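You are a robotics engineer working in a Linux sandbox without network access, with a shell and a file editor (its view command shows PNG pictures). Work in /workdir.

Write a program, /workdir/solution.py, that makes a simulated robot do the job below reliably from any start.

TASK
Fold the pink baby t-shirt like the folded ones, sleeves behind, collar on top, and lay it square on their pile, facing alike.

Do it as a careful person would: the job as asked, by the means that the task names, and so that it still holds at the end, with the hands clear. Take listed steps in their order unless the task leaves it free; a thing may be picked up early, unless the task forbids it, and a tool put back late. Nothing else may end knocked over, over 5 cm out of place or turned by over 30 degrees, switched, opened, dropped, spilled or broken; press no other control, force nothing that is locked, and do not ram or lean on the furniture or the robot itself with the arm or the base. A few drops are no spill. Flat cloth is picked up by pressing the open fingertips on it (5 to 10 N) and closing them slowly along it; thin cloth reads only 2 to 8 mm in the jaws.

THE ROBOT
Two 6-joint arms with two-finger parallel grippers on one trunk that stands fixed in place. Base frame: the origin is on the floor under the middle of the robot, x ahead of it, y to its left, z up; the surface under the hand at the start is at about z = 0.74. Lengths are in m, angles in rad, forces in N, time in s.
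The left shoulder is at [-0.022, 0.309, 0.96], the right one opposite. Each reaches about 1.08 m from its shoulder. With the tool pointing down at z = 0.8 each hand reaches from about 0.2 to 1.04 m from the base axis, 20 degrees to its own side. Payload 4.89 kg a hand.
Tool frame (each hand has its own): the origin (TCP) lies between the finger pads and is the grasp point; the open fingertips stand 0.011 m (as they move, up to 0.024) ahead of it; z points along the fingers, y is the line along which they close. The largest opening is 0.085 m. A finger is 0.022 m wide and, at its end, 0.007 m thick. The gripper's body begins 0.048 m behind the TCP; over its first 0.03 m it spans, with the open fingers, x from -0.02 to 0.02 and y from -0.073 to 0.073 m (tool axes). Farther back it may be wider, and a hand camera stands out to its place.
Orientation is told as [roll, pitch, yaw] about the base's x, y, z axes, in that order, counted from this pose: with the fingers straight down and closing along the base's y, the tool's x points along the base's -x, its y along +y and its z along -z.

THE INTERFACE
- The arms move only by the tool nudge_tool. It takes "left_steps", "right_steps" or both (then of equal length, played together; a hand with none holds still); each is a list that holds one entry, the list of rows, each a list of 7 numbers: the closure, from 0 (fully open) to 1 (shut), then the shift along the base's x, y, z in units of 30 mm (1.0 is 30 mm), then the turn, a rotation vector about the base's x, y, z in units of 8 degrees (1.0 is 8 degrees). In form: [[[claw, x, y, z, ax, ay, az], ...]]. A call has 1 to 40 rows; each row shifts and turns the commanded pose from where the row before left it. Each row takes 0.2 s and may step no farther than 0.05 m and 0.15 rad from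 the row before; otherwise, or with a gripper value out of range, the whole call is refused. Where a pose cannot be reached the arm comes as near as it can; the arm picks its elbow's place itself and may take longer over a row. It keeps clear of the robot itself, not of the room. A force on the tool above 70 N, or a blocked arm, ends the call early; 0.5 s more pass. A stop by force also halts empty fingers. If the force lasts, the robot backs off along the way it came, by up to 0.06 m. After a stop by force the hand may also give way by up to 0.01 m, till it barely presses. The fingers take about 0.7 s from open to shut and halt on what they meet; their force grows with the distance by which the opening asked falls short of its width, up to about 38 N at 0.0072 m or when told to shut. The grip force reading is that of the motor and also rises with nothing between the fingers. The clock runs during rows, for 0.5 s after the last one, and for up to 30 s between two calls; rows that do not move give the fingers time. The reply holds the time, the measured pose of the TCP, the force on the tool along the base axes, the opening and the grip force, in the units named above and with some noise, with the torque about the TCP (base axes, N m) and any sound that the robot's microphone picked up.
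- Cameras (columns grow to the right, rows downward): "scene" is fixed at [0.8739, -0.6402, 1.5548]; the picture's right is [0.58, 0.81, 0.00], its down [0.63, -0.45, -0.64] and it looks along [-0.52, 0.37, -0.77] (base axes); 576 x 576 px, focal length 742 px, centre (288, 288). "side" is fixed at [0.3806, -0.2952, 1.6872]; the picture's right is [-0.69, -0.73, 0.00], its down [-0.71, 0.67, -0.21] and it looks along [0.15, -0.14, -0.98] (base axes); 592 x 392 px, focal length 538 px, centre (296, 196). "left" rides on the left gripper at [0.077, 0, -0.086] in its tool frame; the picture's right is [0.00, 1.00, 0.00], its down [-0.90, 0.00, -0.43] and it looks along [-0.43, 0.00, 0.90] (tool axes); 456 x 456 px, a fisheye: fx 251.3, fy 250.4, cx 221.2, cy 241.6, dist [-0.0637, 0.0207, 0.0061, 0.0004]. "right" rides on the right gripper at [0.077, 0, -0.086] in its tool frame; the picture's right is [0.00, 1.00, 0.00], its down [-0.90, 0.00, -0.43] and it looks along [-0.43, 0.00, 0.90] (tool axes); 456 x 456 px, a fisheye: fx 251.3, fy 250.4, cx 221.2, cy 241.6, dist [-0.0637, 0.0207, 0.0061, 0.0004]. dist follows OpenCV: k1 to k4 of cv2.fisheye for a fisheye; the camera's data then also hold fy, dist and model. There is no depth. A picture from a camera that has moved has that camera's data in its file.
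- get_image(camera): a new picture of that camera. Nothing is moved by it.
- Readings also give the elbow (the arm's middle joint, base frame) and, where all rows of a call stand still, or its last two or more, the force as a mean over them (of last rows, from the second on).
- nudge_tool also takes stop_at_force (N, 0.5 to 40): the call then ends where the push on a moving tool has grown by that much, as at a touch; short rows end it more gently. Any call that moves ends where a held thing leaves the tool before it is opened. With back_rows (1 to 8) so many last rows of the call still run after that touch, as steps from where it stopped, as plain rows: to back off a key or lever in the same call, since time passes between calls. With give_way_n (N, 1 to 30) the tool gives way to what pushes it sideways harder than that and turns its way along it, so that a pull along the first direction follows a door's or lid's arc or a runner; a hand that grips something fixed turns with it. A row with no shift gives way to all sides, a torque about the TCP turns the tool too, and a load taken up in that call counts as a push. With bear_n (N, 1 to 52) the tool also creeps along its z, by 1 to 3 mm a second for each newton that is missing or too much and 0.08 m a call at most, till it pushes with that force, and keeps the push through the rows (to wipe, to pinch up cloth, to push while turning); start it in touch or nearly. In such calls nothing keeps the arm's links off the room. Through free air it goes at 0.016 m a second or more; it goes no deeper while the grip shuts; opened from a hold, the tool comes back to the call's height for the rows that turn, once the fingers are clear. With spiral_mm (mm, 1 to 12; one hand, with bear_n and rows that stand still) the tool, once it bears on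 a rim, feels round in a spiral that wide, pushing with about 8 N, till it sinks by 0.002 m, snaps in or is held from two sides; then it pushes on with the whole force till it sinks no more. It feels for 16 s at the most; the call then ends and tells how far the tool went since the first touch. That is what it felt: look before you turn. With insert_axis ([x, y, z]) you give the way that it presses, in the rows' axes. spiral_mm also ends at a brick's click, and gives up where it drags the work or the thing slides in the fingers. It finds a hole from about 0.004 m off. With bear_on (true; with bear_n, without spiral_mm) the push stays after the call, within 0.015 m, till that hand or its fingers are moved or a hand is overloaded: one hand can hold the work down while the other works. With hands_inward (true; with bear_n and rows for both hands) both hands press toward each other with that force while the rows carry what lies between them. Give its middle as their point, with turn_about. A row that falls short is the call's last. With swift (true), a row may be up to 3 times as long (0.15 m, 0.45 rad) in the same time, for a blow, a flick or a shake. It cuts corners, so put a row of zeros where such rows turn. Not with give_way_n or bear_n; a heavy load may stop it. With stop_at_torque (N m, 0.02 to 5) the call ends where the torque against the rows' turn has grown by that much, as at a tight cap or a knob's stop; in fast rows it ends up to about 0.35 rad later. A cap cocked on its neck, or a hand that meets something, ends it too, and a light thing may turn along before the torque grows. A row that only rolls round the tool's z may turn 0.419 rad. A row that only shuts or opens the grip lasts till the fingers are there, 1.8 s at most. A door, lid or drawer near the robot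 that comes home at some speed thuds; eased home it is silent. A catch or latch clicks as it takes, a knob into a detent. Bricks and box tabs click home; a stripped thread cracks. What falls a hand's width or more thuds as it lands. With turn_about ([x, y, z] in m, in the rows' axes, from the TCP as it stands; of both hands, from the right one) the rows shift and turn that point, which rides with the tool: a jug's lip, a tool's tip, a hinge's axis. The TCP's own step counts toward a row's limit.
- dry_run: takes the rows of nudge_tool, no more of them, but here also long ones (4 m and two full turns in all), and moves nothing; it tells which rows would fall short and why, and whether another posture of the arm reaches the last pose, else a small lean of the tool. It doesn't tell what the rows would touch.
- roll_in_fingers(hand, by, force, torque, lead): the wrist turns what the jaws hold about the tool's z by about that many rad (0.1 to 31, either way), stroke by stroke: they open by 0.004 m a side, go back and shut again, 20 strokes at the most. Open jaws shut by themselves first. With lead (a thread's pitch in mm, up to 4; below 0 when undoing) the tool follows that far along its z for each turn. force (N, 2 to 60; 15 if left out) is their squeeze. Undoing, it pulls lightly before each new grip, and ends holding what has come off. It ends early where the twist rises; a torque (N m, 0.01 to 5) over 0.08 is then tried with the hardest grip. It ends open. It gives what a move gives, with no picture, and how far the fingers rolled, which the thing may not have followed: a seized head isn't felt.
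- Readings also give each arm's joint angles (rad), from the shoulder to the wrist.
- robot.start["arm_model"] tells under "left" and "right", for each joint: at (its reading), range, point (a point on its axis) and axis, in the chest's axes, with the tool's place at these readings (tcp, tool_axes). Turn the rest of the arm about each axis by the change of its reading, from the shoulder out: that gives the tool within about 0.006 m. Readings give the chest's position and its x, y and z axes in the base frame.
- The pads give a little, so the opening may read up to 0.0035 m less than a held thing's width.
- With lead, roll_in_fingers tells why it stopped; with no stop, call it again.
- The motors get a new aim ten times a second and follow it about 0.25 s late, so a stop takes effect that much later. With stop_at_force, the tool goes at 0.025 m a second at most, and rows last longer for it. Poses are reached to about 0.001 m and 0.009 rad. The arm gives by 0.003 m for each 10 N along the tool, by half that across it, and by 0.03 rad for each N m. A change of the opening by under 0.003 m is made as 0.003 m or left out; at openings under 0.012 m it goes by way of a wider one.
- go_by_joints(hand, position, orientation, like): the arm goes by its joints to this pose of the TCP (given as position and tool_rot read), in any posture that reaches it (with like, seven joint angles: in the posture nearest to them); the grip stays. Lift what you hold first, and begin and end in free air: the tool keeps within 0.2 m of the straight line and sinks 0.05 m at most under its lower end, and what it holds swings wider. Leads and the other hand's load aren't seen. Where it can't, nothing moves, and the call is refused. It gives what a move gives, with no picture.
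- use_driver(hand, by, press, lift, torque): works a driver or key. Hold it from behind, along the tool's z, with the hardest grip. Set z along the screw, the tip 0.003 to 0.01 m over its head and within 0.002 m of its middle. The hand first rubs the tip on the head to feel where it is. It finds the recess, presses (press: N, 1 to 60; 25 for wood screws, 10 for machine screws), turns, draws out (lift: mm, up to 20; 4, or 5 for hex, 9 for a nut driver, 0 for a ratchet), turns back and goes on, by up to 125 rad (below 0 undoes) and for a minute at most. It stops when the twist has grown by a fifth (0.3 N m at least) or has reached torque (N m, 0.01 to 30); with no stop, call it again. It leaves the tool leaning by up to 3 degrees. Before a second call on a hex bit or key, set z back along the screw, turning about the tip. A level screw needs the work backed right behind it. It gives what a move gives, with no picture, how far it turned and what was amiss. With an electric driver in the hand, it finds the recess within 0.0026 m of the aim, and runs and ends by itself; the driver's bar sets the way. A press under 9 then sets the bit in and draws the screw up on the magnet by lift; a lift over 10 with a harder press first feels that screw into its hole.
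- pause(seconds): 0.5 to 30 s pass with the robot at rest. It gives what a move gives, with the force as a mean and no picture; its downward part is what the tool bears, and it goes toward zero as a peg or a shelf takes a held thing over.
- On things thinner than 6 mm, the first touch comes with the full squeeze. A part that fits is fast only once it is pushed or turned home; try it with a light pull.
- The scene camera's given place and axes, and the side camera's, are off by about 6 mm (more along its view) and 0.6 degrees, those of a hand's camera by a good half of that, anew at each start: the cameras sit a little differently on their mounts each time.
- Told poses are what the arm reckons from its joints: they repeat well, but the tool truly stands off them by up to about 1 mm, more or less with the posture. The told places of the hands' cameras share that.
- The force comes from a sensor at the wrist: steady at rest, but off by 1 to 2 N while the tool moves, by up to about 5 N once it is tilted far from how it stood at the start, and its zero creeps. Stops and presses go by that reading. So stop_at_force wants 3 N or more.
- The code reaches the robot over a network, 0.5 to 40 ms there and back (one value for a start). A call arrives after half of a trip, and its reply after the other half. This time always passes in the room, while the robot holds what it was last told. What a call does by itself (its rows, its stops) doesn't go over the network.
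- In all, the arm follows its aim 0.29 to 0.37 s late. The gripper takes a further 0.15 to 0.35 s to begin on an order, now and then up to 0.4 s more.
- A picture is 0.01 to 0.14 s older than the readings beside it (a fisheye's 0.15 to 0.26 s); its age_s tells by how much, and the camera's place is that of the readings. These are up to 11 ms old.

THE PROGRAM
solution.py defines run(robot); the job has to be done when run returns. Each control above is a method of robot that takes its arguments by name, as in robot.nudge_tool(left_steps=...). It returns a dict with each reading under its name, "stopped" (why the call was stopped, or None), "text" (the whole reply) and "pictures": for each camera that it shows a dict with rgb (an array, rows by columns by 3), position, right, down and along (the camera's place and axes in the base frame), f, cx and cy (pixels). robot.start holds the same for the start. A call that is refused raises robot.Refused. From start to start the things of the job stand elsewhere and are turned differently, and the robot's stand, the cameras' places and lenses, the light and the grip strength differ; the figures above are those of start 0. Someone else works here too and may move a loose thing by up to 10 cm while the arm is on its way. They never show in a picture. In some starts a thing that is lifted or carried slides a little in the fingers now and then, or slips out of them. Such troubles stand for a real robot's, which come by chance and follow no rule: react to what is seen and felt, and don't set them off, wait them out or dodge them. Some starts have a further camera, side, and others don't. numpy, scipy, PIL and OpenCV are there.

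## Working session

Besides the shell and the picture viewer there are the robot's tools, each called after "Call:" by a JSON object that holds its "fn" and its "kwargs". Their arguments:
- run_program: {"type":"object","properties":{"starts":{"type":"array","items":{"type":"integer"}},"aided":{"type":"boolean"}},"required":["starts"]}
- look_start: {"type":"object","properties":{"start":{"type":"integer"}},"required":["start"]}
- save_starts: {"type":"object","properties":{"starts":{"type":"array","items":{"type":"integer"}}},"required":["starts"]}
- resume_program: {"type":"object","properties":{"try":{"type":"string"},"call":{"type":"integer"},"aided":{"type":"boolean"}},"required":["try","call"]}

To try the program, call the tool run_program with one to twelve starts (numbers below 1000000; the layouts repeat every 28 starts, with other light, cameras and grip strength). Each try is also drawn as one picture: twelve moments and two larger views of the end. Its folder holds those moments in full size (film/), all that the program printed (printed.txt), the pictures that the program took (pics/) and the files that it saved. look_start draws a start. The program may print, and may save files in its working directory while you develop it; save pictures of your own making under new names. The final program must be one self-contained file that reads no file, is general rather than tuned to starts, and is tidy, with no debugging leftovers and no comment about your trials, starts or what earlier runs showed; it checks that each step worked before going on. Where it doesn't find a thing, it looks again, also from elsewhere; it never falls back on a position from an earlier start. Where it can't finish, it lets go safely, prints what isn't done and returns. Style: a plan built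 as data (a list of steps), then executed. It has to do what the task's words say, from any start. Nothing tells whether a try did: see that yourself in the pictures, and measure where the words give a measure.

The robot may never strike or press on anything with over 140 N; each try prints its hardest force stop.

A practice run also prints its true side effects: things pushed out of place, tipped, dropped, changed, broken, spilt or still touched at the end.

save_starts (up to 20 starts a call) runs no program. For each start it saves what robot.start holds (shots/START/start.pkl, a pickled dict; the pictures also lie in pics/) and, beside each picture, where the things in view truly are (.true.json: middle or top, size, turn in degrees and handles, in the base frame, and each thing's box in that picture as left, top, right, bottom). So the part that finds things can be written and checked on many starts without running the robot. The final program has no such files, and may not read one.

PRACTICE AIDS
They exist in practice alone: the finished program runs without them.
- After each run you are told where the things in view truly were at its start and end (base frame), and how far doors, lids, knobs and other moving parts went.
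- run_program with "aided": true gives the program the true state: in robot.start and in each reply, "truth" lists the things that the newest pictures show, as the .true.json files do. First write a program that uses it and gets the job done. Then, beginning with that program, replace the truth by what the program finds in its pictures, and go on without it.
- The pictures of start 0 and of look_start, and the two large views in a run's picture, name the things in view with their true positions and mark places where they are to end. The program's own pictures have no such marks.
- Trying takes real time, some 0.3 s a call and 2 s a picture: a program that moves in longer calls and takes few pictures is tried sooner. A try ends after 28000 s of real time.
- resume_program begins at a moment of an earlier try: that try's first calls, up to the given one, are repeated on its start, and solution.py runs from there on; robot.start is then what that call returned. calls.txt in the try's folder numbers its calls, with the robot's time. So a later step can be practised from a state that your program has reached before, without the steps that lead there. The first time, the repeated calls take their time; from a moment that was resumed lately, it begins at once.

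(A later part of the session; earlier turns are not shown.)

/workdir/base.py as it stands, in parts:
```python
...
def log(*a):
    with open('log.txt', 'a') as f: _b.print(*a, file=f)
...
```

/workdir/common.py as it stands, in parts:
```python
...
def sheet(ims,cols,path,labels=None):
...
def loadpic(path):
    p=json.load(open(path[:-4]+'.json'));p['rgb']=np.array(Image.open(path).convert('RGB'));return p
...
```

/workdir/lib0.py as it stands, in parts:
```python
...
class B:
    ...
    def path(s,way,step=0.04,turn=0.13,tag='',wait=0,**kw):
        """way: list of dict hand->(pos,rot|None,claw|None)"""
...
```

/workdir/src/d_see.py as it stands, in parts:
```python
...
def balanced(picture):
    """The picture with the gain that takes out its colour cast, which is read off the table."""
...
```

Call:
{"fn": "run_program", "kwargs": {"starts": [219,196,199,200,202,204,206,207,208,211,213,247]}}

```text
start 219: the program ran to its end; ended at 206 s after 74 calls; force stops 0; side effects: none; picture: runs/049_start219/film.png
truly, at the start (base frame, m): pink baby t-shirt middle [0.759, 0.057, 0.76], its own corners (two of the hem, then the upper outer ends) [[0.693, 0.02, 0.741], [0.743, -0.019, 0.744], [0.8, -0.047, 0.741], [0.693, 0.138, 0.743]], the middle of its top edge [0.788, 0.044, 0.741], 28% lying open; folded baby t-shirt middle [0.815, 0.355, 0.79], turned -100.0 degrees; folded baby t-shirt middle [0.815, 0.341, 0.77], turned -99.0 degrees; folded baby t-shirt middle [0.822, 0.344, 0.75], turned -102.0 degrees; red tape gun middle [0.739, 0.614, 0.769], turned 10.0 degrees
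truly, at the end (base frame, m): pink baby t-shirt middle [0.819, 0.344, 0.812], its own corners (two of the hem, then the upper outer ends) [[0.898, 0.342, 0.802], [0.869, 0.283, 0.808], [0.837, 0.364, 0.813], [0.848, 0.304, 0.801]], the middle of its top edge [0.906, 0.326, 0.809], 30% lying open
truly, parts that move: white shipping carton right top flap turns from 90 (shut) to 0 (open) degrees: -0 at the start, -0 to -0 on the way, -0 at the end; white shipping carton right wall turns from 90 (shut) to 0 (open) degrees: 2 at the start, 2 to 2 on the way, 2 at the end; white shipping carton back top flap turns from 90 (shut) to 0 (open) degrees: 0 at the start, 0 to 0 on the way, 0 at the end; white shipping carton back wall turns from 90 (shut) to 0 (open) degrees: 178 at the start, 178 to 178 on the way, 178 at the end; white shipping carton right bottom flap turns from 90 (shut) to 0 (open) degrees: -0 at the start, -0 to -0 on the way, -0 at the end

start 196: the program ran to its end; ended at 168 s after 62 calls; force stops 0; side effects: none; picture: runs/049_start196/film.png
truly, at the start (base frame, m): pink baby t-shirt middle [0.663, -0.352, 0.76], its own corners (two of the hem, then the upper outer ends) [[0.597, -0.389, 0.741], [0.647, -0.428, 0.744], [0.704, -0.456, 0.741], [0.597, -0.271, 0.743]], the middle of its top edge [0.692, -0.366, 0.741], 28% lying open; folded baby t-shirt middle [0.608, -0.139, 0.79], turned -92.0 degrees; folded baby t-shirt middle [0.609, -0.148, 0.77], turned -91.0 degrees; folded baby t-shirt middle [0.615, -0.144, 0.75], turned -94.0 degrees; red tape gun middle [0.639, 0.214, 0.769], turned 10.0 degrees
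truly, at the end (base frame, m): pink baby t-shirt middle [0.598, -0.14, 0.815], its own corners (two of the hem, then the upper outer ends) [[0.675, -0.132, 0.802], [0.638, -0.189, 0.811], [0.593, -0.115, 0.815], [0.622, -0.15, 0.801]], the middle of its top edge [0.68, -0.151, 0.805], 28% lying open; white shipping carton back bottom flap middle [0.535, 0.45, 0.75], turned to 0.0 degrees (shut 90.0, open 0.0); white shipping carton right bottom flap middle [0.538, 0.42, 0.744], turned to -0.0 degrees (shut 90.0, open 0.0); white shipping carton back wall middle [0.62, 0.45, 0.75], turned to 178.0 degrees (shut 90.0, open 0.0); white shipping carton right wall middle [0.62, 0.42, 0.744], turned to 2.0 degrees (shut 90.0, open 0.0); white shipping carton front bottom flap middle [0.535, 0.59, 0.741], turned to 0.0 degrees (shut 90.0, open 0.0); white shipping carton left bottom flap middle [0.538, 0.62, 0.747], turned to 0.0 degrees (shut 90.0, open 0.0); white shipping carton left wall middle [0.62, 0.62, 0.747], turned to 2.0 degrees (shut 90.0, open 0.0); white shipping carton back top flap middle [0.705, 0.45, 0.75], turned to 0.0 degrees (shut 90.0, open 0.0); red tape gun middle [0.639, 0.214, 0.769], turned 10.0 degrees; folded baby t-shirt middle [0.607, -0.139, 0.79], turned -92.0 degrees
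truly, parts that move: white shipping carton back bottom flap turns from 90 (shut) to 0 (open) degrees: 0 at the start, 0 to 0 on the way, 0 at the end; white shipping carton right bottom flap turns from 90 (shut) to 0 (open) degrees: -0 at the start, -0 to -0 on the way, -0 at the end; white shipping carton back wall turns from 90 (shut) to 0 (open) degrees: 178 at the start, 178 to 178 on the way, 178 at the end; white shipping carton right wall turns from 90 (shut) to 0 (open) degrees: 2 at the start, 2 to 2 on the way, 2 at the end; white shipping carton front bottom flap turns from 90 (shut) to 0 (open) degrees: 0 at the start, 0 to 0 on the way, 0 at the end; white shipping carton left bottom flap turns from 90 (shut) to 0 (open) degrees: 0 at the start, 0 to 0 on the way, 0 at the end; white shipping carton left wall turns from 90 (shut) to 0 (open) degrees: 2 at the start, 2 to 2 on the way, 2 at the end; white shipping carton back top flap turns from 90 (shut) to 0 (open) degrees: 0 at the start, 0 to 0 on the way, 0 at the end

start 199: the program ran to its end; ended at 163 s after 62 calls; force stops 0; side effects: none; picture: runs/049_start199/film.png
truly, at the start (base frame, m): pink baby t-shirt middle [0.614, -0.329, 0.76], its own corners (two of the hem, then the upper outer ends) [[0.575, -0.394, 0.741], [0.637, -0.403, 0.744], [0.701, -0.399, 0.741], [0.517, -0.29, 0.743]], the middle of its top edge [0.646, -0.326, 0.741], 28% lying open; folded baby t-shirt middle [0.769, 0.029, 0.79], turned -94.0 degrees; folded baby t-shirt middle [0.77, 0.019, 0.77], turned -93.0 degrees; folded baby t-shirt middle [0.776, 0.022, 0.75], turned -96.0 degrees; red tape gun middle [0.639, 0.264, 0.769], turned 10.0 degrees
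truly, at the end (base frame, m): pink baby t-shirt middle [0.757, 0.026, 0.811], its own corners (two of the hem, then the upper outer ends) [[0.822, 0.031, 0.802], [0.835, 0.002, 0.802], [0.776, 0.057, 0.816], [0.762, -0.008, 0.801]], the middle of its top edge [0.843, 0.016, 0.806], 30% lying open; white shipping carton back bottom flap middle [0.534, 0.5, 0.75], turned to 0.0 degrees (shut 90.0, open 0.0); white shipping carton right bottom flap middle [0.538, 0.47, 0.744], turned to -0.0 degrees (shut 90.0, open 0.0); white shipping carton right wall middle [0.62, 0.47, 0.744], turned to 2.0 degrees (shut 90.0, open 0.0); white shipping carton back wall middle [0.62, 0.5, 0.75], turned to 178.0 degrees (shut 90.0, open 0.0); red tape gun middle [0.639, 0.264, 0.769], turned 10.0 degrees; white shipping carton right top flap middle [0.702, 0.47, 0.744], turned to -0.0 degrees (shut 90.0, open 0.0); white shipping carton back top flap middle [0.705, 0.5, 0.75], turned to 0.0 degrees (shut 90.0, open 0.0)
truly, parts that move: white shipping carton back bottom flap turns from 90 (shut) to 0 (open) degrees: 0 at the start, 0 to 0 on the way, 0 at the end; white shipping carton right bottom flap turns from 90 (shut) to 0 (open) degrees: -0 at the start, -0 to -0 on the way, -0 at the end; white shipping carton right wall turns from 90 (shut) to 0 (open) degrees: 2 at the start, 2 to 2 on the way, 2 at the end; white shipping carton back wall turns from 90 (shut) to 0 (open) degrees: 178 at the start, 178 to 178 on the way, 178 at the end; white shipping carton right top flap turns from 90 (shut) to 0 (open) degrees: -0 at the start, -0 to -0 on the way, -0 at the end; white shipping carton back top flap turns from 90 (shut) to 0 (open) degrees: 0 at the start, 0 to 0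 on the way, 0 at the end; white shipping carton left bottom flap turns from 90 (shut) to 0 (open) degrees: 0 at the start, 0 to 0 on the way, 0 at the end; white shipping carton front bottom flap turns from 90 (shut) to 0 (open) degrees: 0 at the start, 0 to 0 on the way, 0 at the end

start 200: the program ran to its end; ended at 166 s after 62 calls; force stops 0; side effects: none; picture: runs/049_start200/film.png
truly, at the start (base frame, m): pink baby t-shirt middle [0.628, -0.402, 0.76], its own corners (two of the hem, then the upper outer ends) [[0.576, -0.457, 0.741], [0.636, -0.479, 0.744], [0.698, -0.489, 0.741], [0.541, -0.344, 0.743]], the middle of its top edge [0.66, -0.406, 0.741], 28% lying open; folded baby t-shirt middle [0.741, -0.119, 0.79], turned -94.0 degrees; folded baby t-shirt middle [0.743, -0.129, 0.77], turned -93.0 degrees; folded baby t-shirt middle [0.748, -0.125, 0.75], turned -95.0 degrees; red tape gun middle [0.639, 0.214, 0.769], turned 10.0 degrees
truly, at the end (base frame, m): pink baby t-shirt middle [0.735, -0.121, 0.811], its own corners (two of the hem, then the upper outer ends) [[0.814, -0.103, 0.802], [0.805, -0.151, 0.802], [0.74, -0.104, 0.807], [0.742, -0.151, 0.802]], the middle of its top edge [0.82, -0.125, 0.805], 29% lying open; white shipping carton back bottom flap middle [0.534, 0.45, 0.75], turned to 0.0 degrees (shut 90.0, open 0.0); white shipping carton right bottom flap middle [0.538, 0.42, 0.744], turned to -0.0 degrees (shut 90.0, open 0.0); white shipping carton back wall middle [0.62, 0.45, 0.75], turned to 178.0 degrees (shut 90.0, open 0.0); white shipping carton right wall middle [0.62, 0.42, 0.744], turned to 2.0 degrees (shut 90.0, open 0.0); white shipping carton left bottom flap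 middle [0.538, 0.62, 0.747], turned to 0.0 degrees (shut 90.0, open 0.0); white shipping carton left wall middle [0.62, 0.62, 0.747], turned to 2.0 degrees (shut 90.0, open 0.0); white shipping carton back top flap middle [0.705, 0.45, 0.75], turned to 0.0 degrees (shut 90.0, open 0.0); red tape gun middle [0.639, 0.214, 0.769], turned 10.0 degrees
truly, parts that move: white shipping carton back bottom flap turns from 90 (shut) to 0 (open) degrees: 0 at the start, 0 to 0 on the way, 0 at the end; white shipping carton right bottom flap turns from 90 (shut) to 0 (open) degrees: -0 at the start, -0 to -0 on the way, -0 at the end; white shipping carton back wall turns from 90 (shut) to 0 (open) degrees: 178 at the start, 178 to 178 on the way, 178 at the end; white shipping carton right wall turns from 90 (shut) to 0 (open) degrees: 2 at the start, 2 to 2 on the way, 2 at the end; white shipping carton front bottom flap turns from 90 (shut) to 0 (open) degrees: 0 at the start, 0 to 0 on the way, 0 at the end; white shipping carton left bottom flap turns from 90 (shut) to 0 (open) degrees: 0 at the start, 0 to 0 on the way, 0 at the end; white shipping carton left wall turns from 90 (shut) to 0 (open) degrees: 2 at the start, 2 to 2 on the way, 2 at the end; white shipping carton back top flap turns from 90 (shut) to 0 (open) degrees: 0 at the start, 0 to 0 on the way, 0 at the end

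start 202: the program ran to its end; ended at 156 s after 62 calls; force stops 0; side effects: none; picture: runs/049_start202/film.png
truly, at the start (base frame, m): pink baby t-shirt middle [0.664, -0.265, 0.76], its own corners (two of the hem, then the upper outer ends) [[0.606, -0.314, 0.741], [0.663, -0.343, 0.744], [0.724, -0.359, 0.741], [0.584, -0.198, 0.743]], the middle of its top edge [0.695, -0.273, 0.741], 28% lying open; folded baby t-shirt middle [0.528, 0.073, 0.79], turned -81.0 degrees; folded baby t-shirt middle [0.533, 0.071, 0.77], turned -80.0 degrees; folded baby t-shirt middle [0.537, 0.078, 0.75], turned -83.0 degrees; red tape gun middle [0.589, 0.364, 0.769], turned 10.0 degrees
truly, at the end (base frame, m): pink baby t-shirt middle [0.526, 0.072, 0.812], its own corners (two of the hem, then the upper outer ends) [[0.589, 0.088, 0.802], [0.601, 0.027, 0.805], [0.535, 0.101, 0.809], [0.552, 0.043, 0.801]], the middle of its top edge [0.614, 0.083, 0.805], 29% lying open; red tape gun middle [0.589, 0.364, 0.769], turned 10.0 degrees; white shipping carton right bottom flap middle [0.488, 0.57, 0.744], turned to -0.0 degrees (shut 90.0, open 0.0); white shipping carton back bottom flap middle [0.484, 0.6, 0.75], turned to 0.0 degrees (shut 90.0, open 0.0); white shipping carton right wall middle [0.57, 0.57, 0.744], turned to 2.0 degrees (shut 90.0, open 0.0); white shipping carton back wall middle [0.57, 0.6, 0.75], turned to 178.0 degrees (shut 90.0, open 0.0); white shipping carton right top flap middle [0.652, 0.57, 0.744], turned to -0.0 degrees (shut 90.0, open 0.0); white shipping carton back top flap middle [0.655, 0.6, 0.75], turned to 0.0 degrees (shut 90.0, open 0.0)
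truly, parts that move: white shipping carton right bottom flap turns from 90 (shut) to 0 (open) degrees: -0 at the start, -0 to -0 on the way, -0 at the end; white shipping carton back bottom flap turns from 90 (shut) to 0 (open) degrees: 0 at the start, 0 to 0 on the way, 0 at the end; white shipping carton right wall turns from 90 (shut) to 0 (open) degrees: 2 at the start, 2 to 2 on the way, 2 at the end; white shipping carton back wall turns from 90 (shut) to 0 (open) degrees: 178 at the start, 178 to 178 on the way, 178 at the end; white shipping carton right top flap turns from 90 (shut) to 0 (open) degrees: -0 at the start, -0 to -0 on the way, -0 at the end; white shipping carton back top flap turns from 90 (shut) to 0 (open) degrees: 0 at the start, 0 to 0 on the way, 0 at the end

start 204: the program ran to its end; ended at 169 s after 62 calls; force stops 0; side effects: none; picture: runs/049_start204/film.png
truly, at the start (base frame, m): pink baby t-shirt middle [0.687, -0.181, 0.76], its own corners (two of the hem, then the upper outer ends) [[0.642, -0.241, 0.741], [0.703, -0.257, 0.744], [0.767, -0.259, 0.741], [0.594, -0.133, 0.743]], the middle of its top edge [0.719, -0.181, 0.741], 28% lying open; folded baby t-shirt middle [0.749, 0.04, 0.79], turned -67.0 degrees; folded baby t-shirt middle [0.753, 0.038, 0.77], turned -66.0 degrees; folded baby t-shirt middle [0.756, 0.047, 0.75], turned -69.0 degrees
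truly, at the end (base frame, m): pink baby t-shirt middle [0.738, 0.031, 0.811], its own corners (two of the hem, then the upper outer ends) [[0.8, 0.078, 0.802], [0.814, 0.019, 0.802], [0.743, 0.059, 0.806], [0.74, 0.015, 0.801]], the middle of its top edge [0.812, 0.058, 0.807], 30% lying open; white shipping carton right bottom flap middle [0.538, 0.57, 0.744], turned to -0.0 degrees (shut 90.0, open 0.0); white shipping carton back bottom flap middle [0.534, 0.6, 0.75], turned to 0.0 degrees (shut 90.0, open 0.0); red tape gun middle [0.639, 0.364, 0.769], turned 10.0 degrees; white shipping carton right wall middle [0.62, 0.57, 0.744], turned to 2.0 degrees (shut 90.0, open 0.0); white shipping carton back wall middle [0.62, 0.6, 0.75], turned to 178.0 degrees (shut 90.0, open 0.0)
truly, parts that move: white shipping carton right bottom flap turns from 90 (shut) to 0 (open) degrees: -0 at the start, -0 to -0 on the way, -0 at the end; white shipping carton back bottom flap turns from 90 (shut) to 0 (open) degrees: 0 at the start, 0 to 0 on the way, 0 at the end; white shipping carton right wall turns from 90 (shut) to 0 (open) degrees: 2 at the start, 2 to 2 on the way, 2 at the end; white shipping carton back wall turns from 90 (shut) to 0 (open) degrees: 178 at the start, 178 to 178 on the way, 178 at the end

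start 206: the program ran to its end; ended at 166 s after 62 calls; force stops 0; side effects: none; picture: runs/049_start206/film.png
truly, at the start (base frame, m): pink baby t-shirt middle [0.658, -0.231, 0.76], its own corners (two of the hem, then the upper outer ends) [[0.603, -0.283, 0.741], [0.662, -0.308, 0.744], [0.724, -0.321, 0.741], [0.574, -0.169, 0.743]], the middle of its top edge [0.69, -0.237, 0.741], 27% lying open; folded baby t-shirt middle [0.724, 0.047, 0.79], turned -52.0 degrees; folded baby t-shirt middle [0.729, 0.04, 0.77], turned -51.0 degrees; folded baby t-shirt middle [0.729, 0.048, 0.75], turned -53.0 degrees
truly, at the end (base frame, m): pink baby t-shirt middle [0.715, 0.049, 0.812], its own corners (two of the hem, then the upper outer ends) [[0.762, 0.098, 0.802], [0.786, 0.064, 0.807], [0.709, 0.069, 0.811], [0.751, 0.044, 0.801]], the middle of its top edge [0.788, 0.096, 0.805], 30% lying open; white shipping carton right bottom flap middle [0.588, 0.52, 0.744], turned to -0.0 degrees (shut 90.0, open 0.0); white shipping carton back bottom flap middle [0.584, 0.55, 0.75], turned to 0.0 degrees (shut 90.0, open 0.0); white shipping carton right wall middle [0.67, 0.52, 0.744], turned to 2.0 degrees (shut 90.0, open 0.0); white shipping carton back wall middle [0.67, 0.55, 0.75], turned to 178.0 degrees (shut 90.0, open 0.0); red tape gun middle [0.689, 0.314, 0.769], turned 10.0 degrees
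truly, parts that move: white shipping carton right bottom flap turns from 90 (shut) to 0 (open) degrees: -0 at the start, -0 to -0 on the way, -0 at the end; white shipping carton back bottom flap turns from 90 (shut) to 0 (open) degrees: 0 at the start, 0 to 0 on the way, 0 at the end; white shipping carton right wall turns from 90 (shut) to 0 (open) degrees: 2 at the start, 2 to 2 on the way, 2 at the end; white shipping carton back wall turns from 90 (shut) to 0 (open) degrees: 178 at the start, 178 to 178 on the way, 178 at the end

start 207: the program ran to its end; ended at 158 s after 62 calls; force stops 0; side effects: none; picture: runs/049_start207/film.png
truly, at the start (base frame, m): pink baby t-shirt middle [0.758, -0.114, 0.76], its own corners (two of the hem, then the upper outer ends) [[0.688, -0.143, 0.741], [0.733, -0.188, 0.744], [0.787, -0.222, 0.741], [0.702, -0.026, 0.743]], the middle of its top edge [0.785, -0.131, 0.741], 28% lying open; folded baby t-shirt middle [0.854, 0.266, 0.79], turned -66.0 degrees; folded baby t-shirt middle [0.858, 0.263, 0.77], turned -65.0 degrees; folded baby t-shirt middle [0.861, 0.272, 0.75], turned -68.0 degrees
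truly, at the end (base frame, m): pink baby t-shirt middle [0.848, 0.267, 0.811], its own corners (two of the hem, then the upper outer ends) [[0.905, 0.309, 0.802], [0.938, 0.274, 0.802], [0.851, 0.297, 0.809], [0.864, 0.24, 0.801]], the middle of its top edge [0.925, 0.31, 0.807], 30% lying open

start 208: the program ran to its end; ended at 171 s after 62 calls; force stops 0; side effects: none; picture: runs/049_start208/film.png
truly, at the start (base frame, m): pink baby t-shirt middle [0.585, -0.295, 0.76], its own corners (two of the hem, then the upper outer ends) [[0.515, -0.323, 0.741], [0.56, -0.368, 0.744], [0.613, -0.403, 0.741], [0.53, -0.206, 0.743]], the middle of its top edge [0.612, -0.312, 0.741], 28% lying open; folded baby t-shirt middle [0.617, -0.096, 0.79], turned -123.0 degrees; folded baby t-shirt middle [0.613, -0.104, 0.77], turned -122.0 degrees; folded baby t-shirt middle [0.621, -0.1, 0.75], turned -125.0 degrees
truly, at the end (base frame, m): pink baby t-shirt middle [0.613, -0.09, 0.812], its own corners (two of the hem, then the upper outer ends) [[0.673, -0.124, 0.802], [0.658, -0.162, 0.802], [0.631, -0.091, 0.809], [0.603, -0.121, 0.801]], the middle of its top edge [0.687, -0.133, 0.807], 30% lying open; white shipping carton back bottom flap middle [0.534, 0.5, 0.75], turned to 0.0 degrees (shut 90.0, open 0.0); white shipping carton right bottom flap middle [0.538, 0.47, 0.744], turned to -0.0 degrees (shut 90.0, open 0.0); white shipping carton right wall middle [0.62, 0.47, 0.744], turned to 2.0 degrees (shut 90.0, open 0.0); white shipping carton back wall middle [0.62, 0.5, 0.75], turned to 178.0 degrees (shut 90.0, open 0.0); red tape gun middle [0.639, 0.264, 0.769], turned 10.0 degrees; white shipping carton back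 top flap middle [0.705, 0.5, 0.75], turned to 0.0 degrees (shut 90.0, open 0.0)
truly, parts that move: white shipping carton back bottom flap turns from 90 (shut) to 0 (open) degrees: 0 at the start, 0 to 0 on the way, 0 at the end; white shipping carton right bottom flap turns from 90 (shut) to 0 (open) degrees: -0 at the start, -0 to -0 on the way, -0 at the end; white shipping carton right wall turns from 90 (shut) to 0 (open) degrees: 2 at the start, 2 to 2 on the way, 2 at the end; white shipping carton back wall turns from 90 (shut) to 0 (open) degrees: 178 at the start, 178 to 178 on the way, 178 at the end; white shipping carton front bottom flap turns from 90 (shut) to 0 (open) degrees: 0 at the start, 0 to 0 on the way, 0 at the end; white shipping carton left bottom flap turns from 90 (shut) to 0 (open) degrees: 0 at the start, 0 to 0 on the way, 0 at the end; white shipping carton back top flap turns from 90 (shut) to 0 (open) degrees: 0 at the start, 0 to 0 on the way, 0 at the end; white shipping carton right top flap turns from 90 (shut) to 0 (open) degrees: -0 at the start, -0 to -0 on the way, -0 at the end

start 211: the program ran to its end; ended at 165 s after 62 calls; force stops 0; side effects: none; picture: runs/049_start211/film.png
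truly, at the start (base frame, m): pink baby t-shirt middle [0.698, -0.369, 0.76], its own corners (two of the hem, then the upper outer ends) [[0.633, -0.408, 0.741], [0.685, -0.445, 0.744], [0.743, -0.471, 0.741], [0.629, -0.29, 0.743]], the middle of its top edge [0.728, -0.381, 0.741], 28% lying open; folded baby t-shirt middle [0.588, -0.041, 0.79], turned -103.0 degrees; folded baby t-shirt middle [0.588, -0.057, 0.77], turned -102.0 degrees; folded baby t-shirt middle [0.594, -0.052, 0.75], turned -104.0 degrees
truly, at the end (base frame, m): pink baby t-shirt middle [0.58, -0.03, 0.814], its own corners (two of the hem, then the upper outer ends) [[0.632, -0.058, 0.802], [0.642, -0.072, 0.801], [0.601, -0.002, 0.809], [0.585, -0.067, 0.801]], the middle of its top edge [0.668, -0.053, 0.81], 28% lying open; white shipping carton back bottom flap middle [0.534, 0.5, 0.75], turned to 0.0 degrees (shut 90.0, open 0.0); white shipping carton right bottom flap middle [0.538, 0.47, 0.744], turned to -0.0 degrees (shut 90.0, open 0.0); white shipping carton right wall middle [0.62, 0.47, 0.744], turned to 2.0 degrees (shut 90.0, open 0.0); white shipping carton back wall middle [0.62, 0.5, 0.75], turned to 178.0 degrees (shut 90.0, open 0.0); red tape gun middle [0.639, 0.264, 0.769], turned 10.0 degrees; white shipping carton left bottom flap middle [0.538, 0.67, 0.747], turned to 0.0 degrees (shut 90.0, open 0.0); white shipping carton back top flap middle [0.705, 0.5, 0.75], turned to 0.0 degrees (shut 90.0, open 0.0)
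truly, parts that move: white shipping carton back bottom flap turns from 90 (shut) to 0 (open) degrees: 0 at the start, 0 to 0 on the way, 0 at the end; white shipping carton right bottom flap turns from 90 (shut) to 0 (open) degrees: -0 at the start, -0 to -0 on the way, -0 at the end; white shipping carton right wall turns from 90 (shut) to 0 (open) degrees: 2 at the start, 2 to 2 on the way, 2 at the end; white shipping carton back wall turns from 90 (shut) to 0 (open) degrees: 178 at the start, 178 to 178 on the way, 178 at the end; white shipping carton front bottom flap turns from 90 (shut) to 0 (open) degrees: 0 at the start, 0 to 0 on the way, 0 at the end; white shipping carton left bottom flap turns from 90 (shut) to 0 (open) degrees: 0 at the start, 0 to 0 on the way, 0 at the end; white shipping carton back top flap turns from 90 (shut) to 0 (open) degrees: 0 at the start, 0 to 0 on the way, 0 at the end; white shipping carton right top flap turns from 90 (shut) to 0 (open) degrees: -0 at the start, -0 to -0 on the way, -0 at the end

start 213: the program ran to its end; ended at 176 s after 62 calls; force stops 0; side effects: none; picture: runs/049_start213/film.png
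truly, at the start (base frame, m): pink baby t-shirt middle [0.627, -0.395, 0.76], its own corners (two of the hem, then the upper outer ends) [[0.58, -0.454, 0.741], [0.641, -0.471, 0.744], [0.705, -0.475, 0.741], [0.536, -0.345, 0.743]], the middle of its top edge [0.659, -0.396, 0.741], 28% lying open; folded baby t-shirt middle [0.605, -0.001, 0.79], turned -98.0 degrees; folded baby t-shirt middle [0.605, -0.014, 0.77], turned -97.0 degrees; folded baby t-shirt middle [0.611, -0.01, 0.75], turned -99.0 degrees; red tape gun middle [0.589, 0.214, 0.769], turned 10.0 degrees
truly, at the end (base frame, m): pink baby t-shirt middle [0.594, -0.002, 0.811], its own corners (two of the hem, then the upper outer ends) [[0.668, 0.013, 0.802], [0.671, -0.034, 0.802], [0.607, 0.029, 0.807], [0.598, -0.018, 0.801]], the middle of its top edge [0.678, -0.022, 0.808], 30% lying open; white shipping carton back bottom flap middle [0.484, 0.45, 0.75], turned to 0.0 degrees (shut 90.0, open 0.0); white shipping carton right bottom flap middle [0.488, 0.42, 0.744], turned to -0.0 degrees (shut 90.0, open 0.0); white shipping carton back wall middle [0.57, 0.45, 0.75], turned to 178.0 degrees (shut 90.0, open 0.0); white shipping carton right wall middle [0.57, 0.42, 0.744], turned to 2.0 degrees (shut 90.0, open 0.0); white shipping carton back top flap middle [0.655, 0.45, 0.75], turned to 0.0 degrees (shut 90.0, open 0.0); white shipping carton left wall middle [0.57, 0.62, 0.747], turned to 2.0 degrees (shut 90.0, open 0.0); red tape gun middle [0.589, 0.214, 0.769], turned 10.0 degrees; white shipping carton left top flap middle [0.652, 0.62, 0.747], turned to 0.0 degrees (shut 90.0, open 0.0)
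truly, parts that move: white shipping carton back bottom flap turns from 90 (shut) to 0 (open) degrees: 0 at the start, 0 to 0 on the way, 0 at the end; white shipping carton right bottom flap turns from 90 (shut) to 0 (open) degrees: -0 at the start, -0 to -0 on the way, -0 at the end; white shipping carton back wall turns from 90 (shut) to 0 (open) degrees: 178 at the start, 178 to 178 on the way, 178 at the end; white shipping carton right wall turns from 90 (shut) to 0 (open) degrees: 2 at the start, 2 to 2 on the way, 2 at the end; white shipping carton front bottom flap turns from 90 (shut) to 0 (open) degrees: 0 at the start, 0 to 0 on the way, 0 at the end; white shipping carton left bottom flap turns from 90 (shut) to 0 (open) degrees: 0 at the start, 0 to 0 on the way, 0 at the end; white shipping carton back top flap turns from 90 (shut) to 0 (open) degrees: 0 at the start, 0 to 0 on the way, 0 at the end; white shipping carton right top flap turns from 90 (shut) to 0 (open) degrees: -0 at the start, -0 to -0 on the way, -0 at the end

start 247: the program ran to its end; ended at 212 s after 74 calls; force stops 0; side effects: none; picture: runs/049_start247/film.png
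truly, at the start (base frame, m): pink baby t-shirt middle [0.759, 0.056, 0.76], its own corners (two of the hem, then the upper outer ends) [[0.693, 0.02, 0.741], [0.743, -0.019, 0.744], [0.8, -0.047, 0.741], [0.693, 0.138, 0.743]], the middle of its top edge [0.788, 0.043, 0.741], 28% lying open; folded baby t-shirt middle [0.815, 0.355, 0.79], turned -100.0 degrees; folded baby t-shirt middle [0.815, 0.34, 0.77], turned -99.0 degrees; folded baby t-shirt middle [0.822, 0.344, 0.75], turned -102.0 degrees; red tape gun middle [0.739, 0.614, 0.769], turned 10.0 degrees
truly, at the end (base frame, m): pink baby t-shirt middle [0.819, 0.359, 0.812], its own corners (two of the hem, then the upper outer ends) [[0.887, 0.361, 0.802], [0.88, 0.318, 0.802], [0.84, 0.387, 0.811], [0.843, 0.324, 0.801]], the middle of its top edge [0.903, 0.332, 0.802], 29% lying open
truly, parts that move: white shipping carton right top flap turns from 90 (shut) to 0 (open) degrees: -0 at the start, -0 to -0 on the way, -0 at the end; white shipping carton right wall turns from 90 (shut) to 0 (open) degrees: 2 at the start, 2 to 2 on the way, 2 at the end; white shipping carton back top flap turns from 90 (shut) to 0 (open) degrees: 0 at the start, 0 to 0 on the way, 0 at the end; white shipping carton back wall turns from 90 (shut) to 0 (open) degrees: 178 at the start, 178 to 178 on the way, 178 at the end; white shipping carton right bottom flap turns from 90 (shut) to 0 (open) degrees: -0 at the start, -0 to -0 on the way, -0 at the end; white shipping carton back bottom flap turns from 90 (shut) to 0 (open) degrees: 0 at the start, 0 to 0 on the way, 0 at the end
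```

```bash
cd /workdir; cat runs/049_*/printed.txt; python ends.py 49; cat ends.py
```

```text
196 s -101 81 n -82 84 n@-.07 (-77, 74) @0 (-80, 82) @.04 (-78, 84)
199 s -100 85 n -91 71 n@-.07 (-87, 69) @0 (-90, 69) @.04 (-87, 68)
200 s -84 91 n -90 80 n@-.07 (-82, 77) @0 (-88, 79) @.04 (-88, 77)
202 s -84 97 n -83 81 n@-.07 (-77, 73) @0 (-83, 80) @.04 (-82, 79)
204 s -98 81 n -92 83 n@-.07 (-88, 83) @0 (-90, 79) @.04 (-91, 76)
206 s -91 88 n -70 93 n@-.07 (-64, 89) @0 (-69, 92) @.04 (-68, 92)
208 s -87 93 n -83 88 n@-.07 (-76, 85) @0 (-82, 87) @.04 (-82, 85)
211 s -98 91 n -67 89 n@-.07 (-63, 85) @0 (-67, 88) @.04 (-65, 86)
213 s -93 90 n -83 87 n@-.07 (-81, 87) @0 (-83, 84) @.04 (-81, 82)
219 s -83 103 n -97 66 n@-.07 (-87, 41) @0 (-94, 66) @.04 (-96, 66)
247 s -88 100 n -78 85 n@-.07 (-67, 77) @0 (-75, 84) @.04 (-75, 83)
import sys,glob,re,os
from common import *
from base import *
ds=[d for run in eval('['+sys.argv[1]+']') for d in sorted(glob.glob(f'runs/{run:03d}_start*'),key=lambda d:int(d.split('start')[1]))]
ims=[];lab=[];sc=[]
for d in ds:
    s=int(d.split('start')[1])
    T=[t for t in truth(s%28) if 'folded' in t['name']]
    t=max(T,key=lambda t:t['centre'][2]) if T else (dict(centre=[.914,.274,.79],yaw=-135) if s%28==7 else dict(centre=[.838,.004,.79],yaw=-95))
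    F=Frame(np.array(t['centre'][:2]),np.radians(t['yaw']+90))
    p=[q for q in map(loadpic,sorted(glob.glob(d+'/pics/*_left.png')+glob.glob(d+'/pics/*_right.png'))[-3:]) if q['position'][2]>1.1][-1]
    ss,nn=np.meshgrid(np.arange(.13,-.13,-.001),np.arange(.13,-.13,-.001),indexing='ij')
    P=F.at(ss,nn);uv=project(p,np.dstack([P,np.full(ss.shape,.81)]))
    im=cv2.remap(p['rgb'],uv,None,cv2.INTER_CUBIC)
    cv2.rectangle(im,(130-81,130-89),(130+81,130+89),(0,0,255),1)
    v=TopView(p,Grid(F.origin,.25,.001),.81);S=largest_patch(pink_cells(v),v.grid,.01)
    if S:
        m=S.distance(P)<0
        if m.any():
            w=lambda a:(lambda x:(int(1000*x.min()),int(1000*x.max())) if len(x) else None)(nn[(abs(ss-a)<.0006)&m])
            print(s,'s',int(1000*ss[m].min()),int(1000*ss[m].max()),'n',int(1000*nn[m].min()),int(1000*nn[m].max()),'n@-.07',w(-.07),'@0',w(0),'@.04',w(.04))
    ims.append(im);lab.append(s)
sheet(ims,6,'tmp/a.png',lab)
```

View /workdir/tmp/a.png

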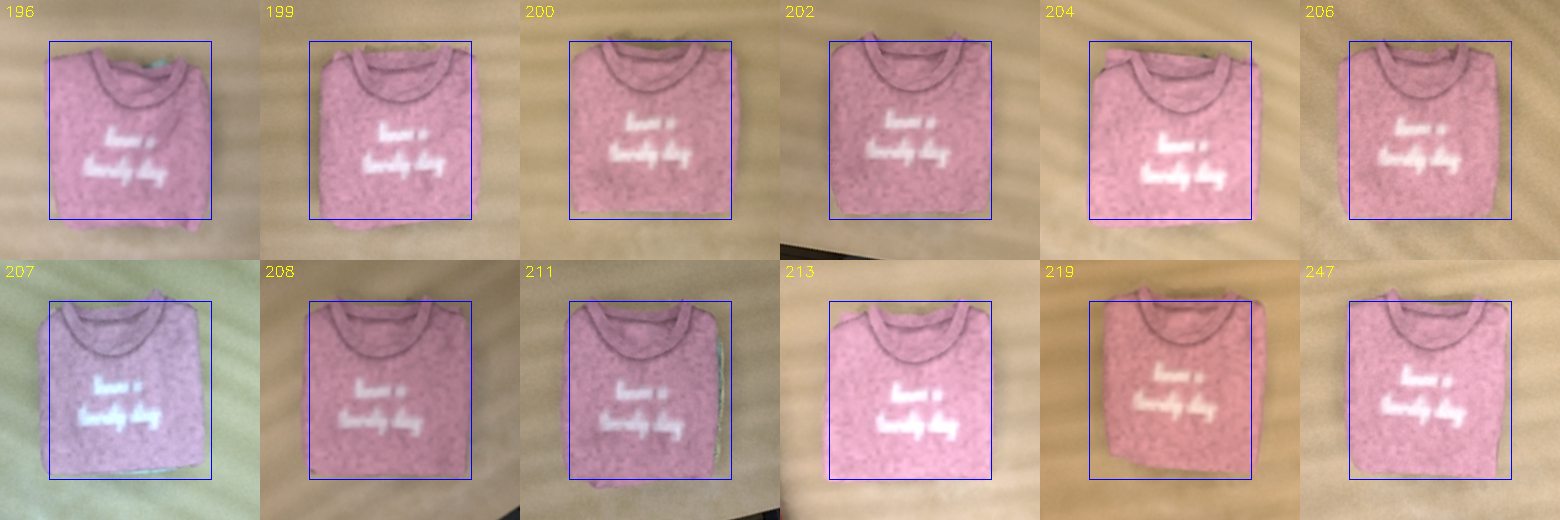

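```bash
cd /workdir; cat > tmp/g1.py <<'E'
import sys,glob; sys.path.insert(0,'/workdir')
import numpy as np, common as C, final as N
for f in sorted(glob.glob('/workdir/runs/049_start207/pics/*.png')):
    p=C.loadpic(f); b=N.balanced(p); g=b.get('gain')
    print(f[-14:], 'z %.2f'%p['position'][2], None if g is None else np.log(N.WOOD_COLOUR/g)[[0,2]].round(3))
ims=[]
import cv2
for s in (196,211):
    fs=sorted(glob.glob(f'/workdir/runs/049_start{s}/pics/*.png'))
    ims.append(cv2.resize(C.loadpic(fs[-1])['rgb'][60:330,90:360],(500,500),interpolation=cv2.INTER_CUBIC))
    print(sorted(glob.glob(f'/workdir/runs/049_start{s}/film/*'))[-3:])
C.sheet(ims,2,'/workdir/tmp/b.png')
E
python -W ignore tmp/g1.py
```

```text
s/000_left.png z 1.12 [-0.066 -0.179]
/000_right.png z 1.08 [ 0.125 -0.254]
/000_scene.png z 1.33 [ 0.129 -0.272]
s/000_side.png z 1.59 [ 0.145 -0.277]
s/002_left.png z 1.16 [-0.068 -0.184]
s/004_left.png z 1.16 [-0.068 -0.183]
/013_right.png z 1.19 [ 0.126 -0.242]
s/016_left.png z 0.92 [-0.063 -0.178]
/017_right.png z 0.92 [ 0.125 -0.249]
/031_right.png z 1.19 [ 0.128 -0.249]
s/033_left.png z 0.92 [-0.067 -0.179]
/034_right.png z 0.92 [ 0.121 -0.248]
/046_right.png z 1.19 [ 0.128 -0.249]
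s/049_left.png z 0.92 [-0.068 -0.18 ]
/050_right.png z 0.92 [ 0.124 -0.247]
/061_right.png z 1.19 [ 0.127 -0.25 ]
s/063_left.png z 1.16 [-0.068 -0.184]
s/066_left.png z 0.90 [-0.073 -0.184]
/067_right.png z 0.90 [ 0.125 -0.247]
s/082_left.png z 1.16 [-0.068 -0.184]
['/workdir/runs/049_start196/film/09_139s.png', '/workdir/runs/049_start196/film/10_159s.png', '/workdir/runs/049_start196/film/11_168s.png']
['/workdir/runs/049_start211/film/09_138s.png', '/workdir/runs/049_start211/film/10_156s.png', '/workdir/runs/049_start211/film/11_165s.png']
```

View /workdir/runs/049_start196/film.png

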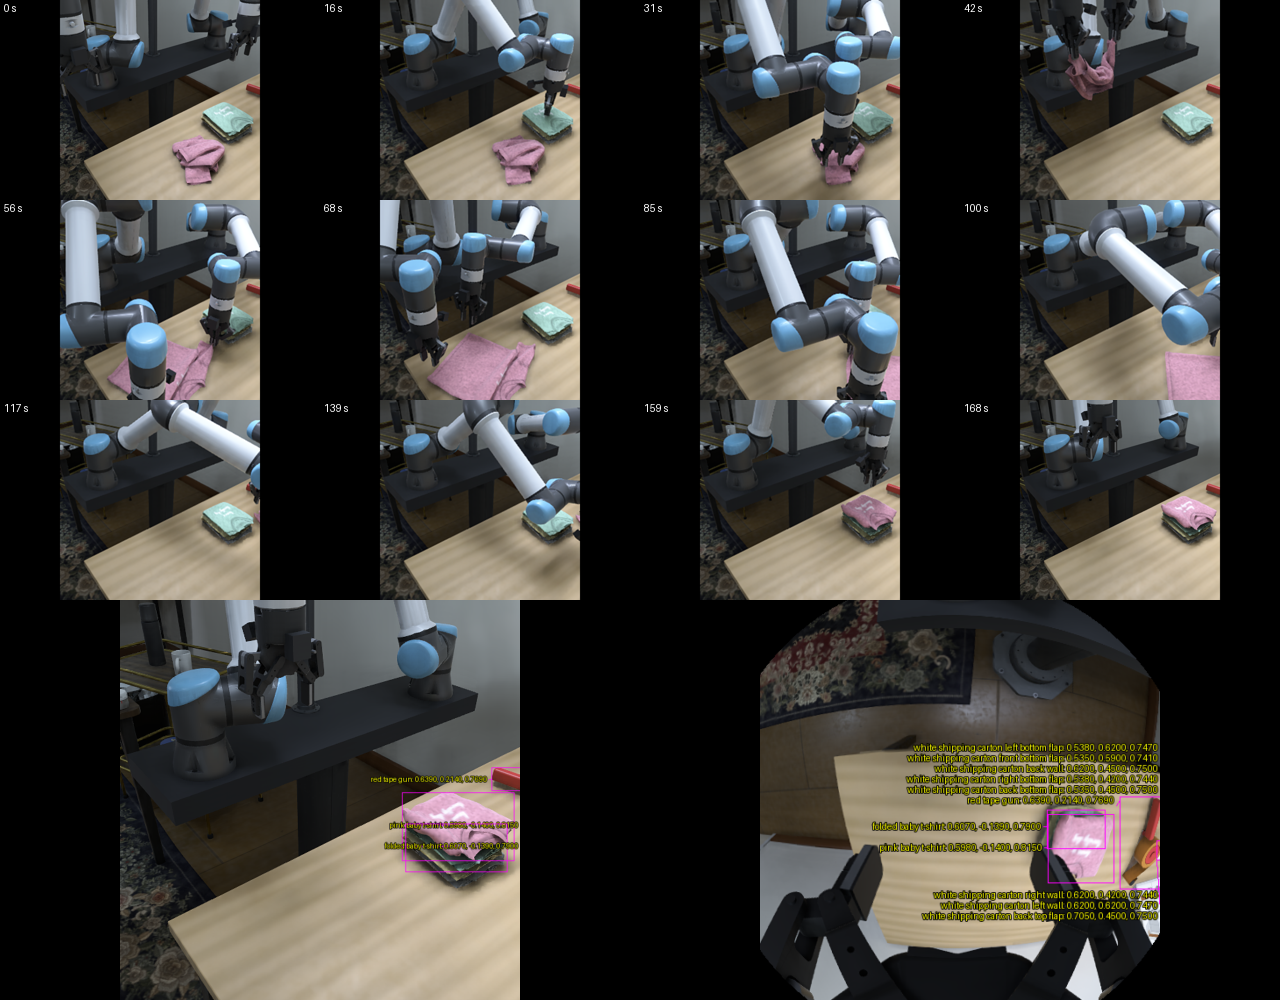

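View /workdir/runs/049_start211/film.png

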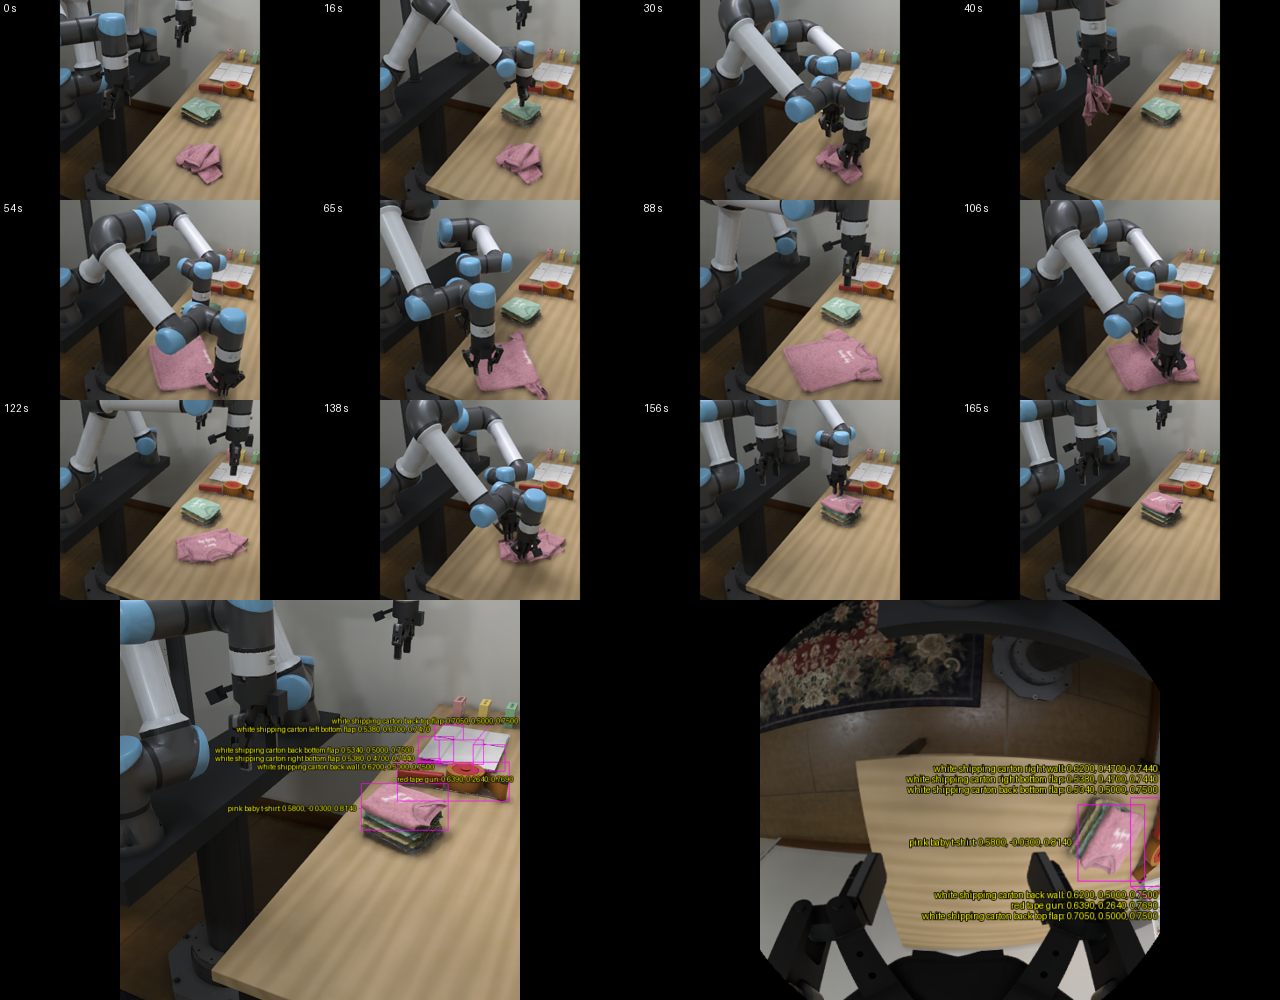

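Call:
{"fn": "save_starts", "kwargs": {"starts": [1020,1021,1022,1023,1024,1025,1026,1027,1028,1029,1030,1031,1032,1033,1034,1035,1036,1037,1038,1039]}}

```text
shots/1020: start.pkl, pics/000_scene.true.json, pics/000_right.true.json, pics/000_left.true.json, pics/000_side.true.json
shots/1021: start.pkl, pics/000_scene.true.json, pics/000_right.true.json, pics/000_left.true.json, pics/000_side.true.json
shots/1022: start.pkl, pics/000_scene.true.json, pics/000_right.true.json, pics/000_left.true.json, pics/000_side.true.json
shots/1023: start.pkl, pics/000_scene.true.json, pics/000_right.true.json, pics/000_left.true.json, pics/000_side.true.json
shots/1024: start.pkl, pics/000_scene.true.json, pics/000_right.true.json, pics/000_left.true.json, pics/000_side.true.json
shots/1025: start.pkl, pics/000_scene.true.json, pics/000_right.true.json, pics/000_left.true.json, pics/000_side.true.json
shots/1026: start.pkl, pics/000_scene.true.json, pics/000_right.true.json, pics/000_left.true.json, pics/000_side.true.json
shots/1027: start.pkl, pics/000_scene.true.json, pics/000_right.true.json, pics/000_left.true.json, pics/000_side.true.json
shots/1028: start.pkl, pics/000_scene.true.json, pics/000_right.true.json, pics/000_left.true.json, pics/000_side.true.json
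shots/1029: start.pkl, pics/000_scene.true.json, pics/000_right.true.json, pics/000_left.true.json, pics/000_side.true.json
shots/1030: start.pkl, pics/000_scene.true.json, pics/000_right.true.json, pics/000_left.true.json, pics/000_side.true.json
shots/1031: start.pkl, pics/000_scene.true.json, pics/000_right.true.json, pics/000_left.true.json, pics/000_side.true.json
shots/1032: start.pkl, pics/000_scene.true.json, pics/000_right.true.json, pics/000_left.true.json, pics/000_side.true.json
shots/1033: start.pkl, pics/000_scene.true.json, pics/000_right.true.json, pics/000_left.true.json, pics/000_side.true.json
shots/1034: start.pkl, pics/000_scene.true.json, pics/000_right.true.json, pics/000_left.true.json, pics/000_side.true.json
shots/1035: start.pkl, pics/000_scene.true.json, pics/000_right.true.json, pics/000_left.true.json, pics/000_side.true.json
shots/1036: start.pkl, pics/000_scene.true.json, pics/000_right.true.json, pics/000_left.true.json, pics/000_side.true.json
shots/1037: start.pkl, pics/000_scene.true.json, pics/000_right.true.json, pics/000_left.true.json, pics/000_side.true.json
shots/1038: start.pkl, pics/000_scene.true.json, pics/000_right.true.json, pics/000_left.true.json, pics/000_side.true.json
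shots/1039: start.pkl, pics/000_scene.true.json, pics/000_right.true.json, pics/000_left.true.json, pics/000_side.true.json
```

Call:
{"fn": "save_starts", "kwargs": {"starts": [1040,1041,1042,1043,1044,1045,1046,1047,1048,1049,1050,1051,1052,1053,1054,1055,1056,1057,1058,1059]}}

```text
shots/1040: start.pkl, pics/000_scene.true.json, pics/000_right.true.json, pics/000_left.true.json, pics/000_side.true.json
shots/1041: start.pkl, pics/000_scene.true.json, pics/000_right.true.json, pics/000_left.true.json, pics/000_side.true.json
shots/1042: start.pkl, pics/000_scene.true.json, pics/000_right.true.json, pics/000_left.true.json, pics/000_side.true.json
shots/1043: start.pkl, pics/000_scene.true.json, pics/000_right.true.json, pics/000_left.true.json, pics/000_side.true.json
shots/1044: start.pkl, pics/000_scene.true.json, pics/000_right.true.json, pics/000_left.true.json, pics/000_side.true.json
shots/1045: start.pkl, pics/000_scene.true.json, pics/000_right.true.json, pics/000_left.true.json, pics/000_side.true.json
shots/1046: start.pkl, pics/000_scene.true.json, pics/000_right.true.json, pics/000_left.true.json, pics/000_side.true.json
shots/1047: start.pkl, pics/000_scene.true.json, pics/000_right.true.json, pics/000_left.true.json, pics/000_side.true.json
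shots/1048: start.pkl, pics/000_scene.true.json, pics/000_right.true.json, pics/000_left.true.json, pics/000_side.true.json
shots/1049: start.pkl, pics/000_scene.true.json, pics/000_right.true.json, pics/000_left.true.json, pics/000_side.true.json
shots/1050: start.pkl, pics/000_scene.true.json, pics/000_right.true.json, pics/000_left.true.json, pics/000_side.true.json
shots/1051: start.pkl, pics/000_scene.true.json, pics/000_right.true.json, pics/000_left.true.json, pics/000_side.true.json
shots/1052: start.pkl, pics/000_scene.true.json, pics/000_right.true.json, pics/000_left.true.json, pics/000_side.true.json
shots/1053: start.pkl, pics/000_scene.true.json, pics/000_right.true.json, pics/000_left.true.json, pics/000_side.true.json
shots/1054: start.pkl, pics/000_scene.true.json, pics/000_right.true.json, pics/000_left.true.json, pics/000_side.true.json
shots/1055: start.pkl, pics/000_scene.true.json, pics/000_right.true.json, pics/000_left.true.json, pics/000_side.true.json
shots/1056: start.pkl, pics/000_scene.true.json, pics/000_right.true.json, pics/000_left.true.json, pics/000_side.true.json
shots/1057: start.pkl, pics/000_scene.true.json, pics/000_right.true.json, pics/000_left.true.json, pics/000_side.true.json
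shots/1058: start.pkl, pics/000_scene.true.json, pics/000_right.true.json, pics/000_left.true.json, pics/000_side.true.json
shots/1059: start.pkl, pics/000_scene.true.json, pics/000_right.true.json, pics/000_left.true.json, pics/000_side.true.json
```

Call:
{"fn": "save_starts", "kwargs": {"starts": [1060,1061,1062,1063,1064,1065,1066,1067,1068,1069,1070,1071,1072,1073,1074,1075,1076,1077,1078,1079]}}

```text
shots/1060: start.pkl, pics/000_scene.true.json, pics/000_right.true.json, pics/000_left.true.json, pics/000_side.true.json
shots/1061: start.pkl, pics/000_scene.true.json, pics/000_right.true.json, pics/000_left.true.json, pics/000_side.true.json
shots/1062: start.pkl, pics/000_scene.true.json, pics/000_right.true.json, pics/000_left.true.json, pics/000_side.true.json
shots/1063: start.pkl, pics/000_scene.true.json, pics/000_right.true.json, pics/000_left.true.json, pics/000_side.true.json
shots/1064: start.pkl, pics/000_scene.true.json, pics/000_right.true.json, pics/000_left.true.json, pics/000_side.true.json
shots/1065: start.pkl, pics/000_scene.true.json, pics/000_right.true.json, pics/000_left.true.json, pics/000_side.true.json
shots/1066: start.pkl, pics/000_scene.true.json, pics/000_right.true.json, pics/000_left.true.json, pics/000_side.true.json
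shots/1067: start.pkl, pics/000_scene.true.json, pics/000_right.true.json, pics/000_left.true.json, pics/000_side.true.json
shots/1068: start.pkl, pics/000_scene.true.json, pics/000_right.true.json, pics/000_left.true.json, pics/000_side.true.json
shots/1069: start.pkl, pics/000_scene.true.json, pics/000_right.true.json, pics/000_left.true.json, pics/000_side.true.json
shots/1070: start.pkl, pics/000_scene.true.json, pics/000_right.true.json, pics/000_left.true.json, pics/000_side.true.json
shots/1071: start.pkl, pics/000_scene.true.json, pics/000_right.true.json, pics/000_left.true.json, pics/000_side.true.json
shots/1072: start.pkl, pics/000_scene.true.json, pics/000_right.true.json, pics/000_left.true.json, pics/000_side.true.json
shots/1073: start.pkl, pics/000_scene.true.json, pics/000_right.true.json, pics/000_left.true.json, pics/000_side.true.json
shots/1074: start.pkl, pics/000_scene.true.json, pics/000_right.true.json, pics/000_left.true.json, pics/000_side.true.json
shots/1075: start.pkl, pics/000_scene.true.json, pics/000_right.true.json, pics/000_left.true.json, pics/000_side.true.json
shots/1076: start.pkl, pics/000_scene.true.json, pics/000_right.true.json, pics/000_left.true.json, pics/000_side.true.json
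shots/1077: start.pkl, pics/000_scene.true.json, pics/000_right.true.json, pics/000_left.true.json, pics/000_side.true.json
shots/1078: start.pkl, pics/000_scene.true.json, pics/000_right.true.json, pics/000_left.true.json, pics/000_side.true.json
shots/1079: start.pkl, pics/000_scene.true.json, pics/000_right.true.json, pics/000_left.true.json, pics/000_side.true.json
```

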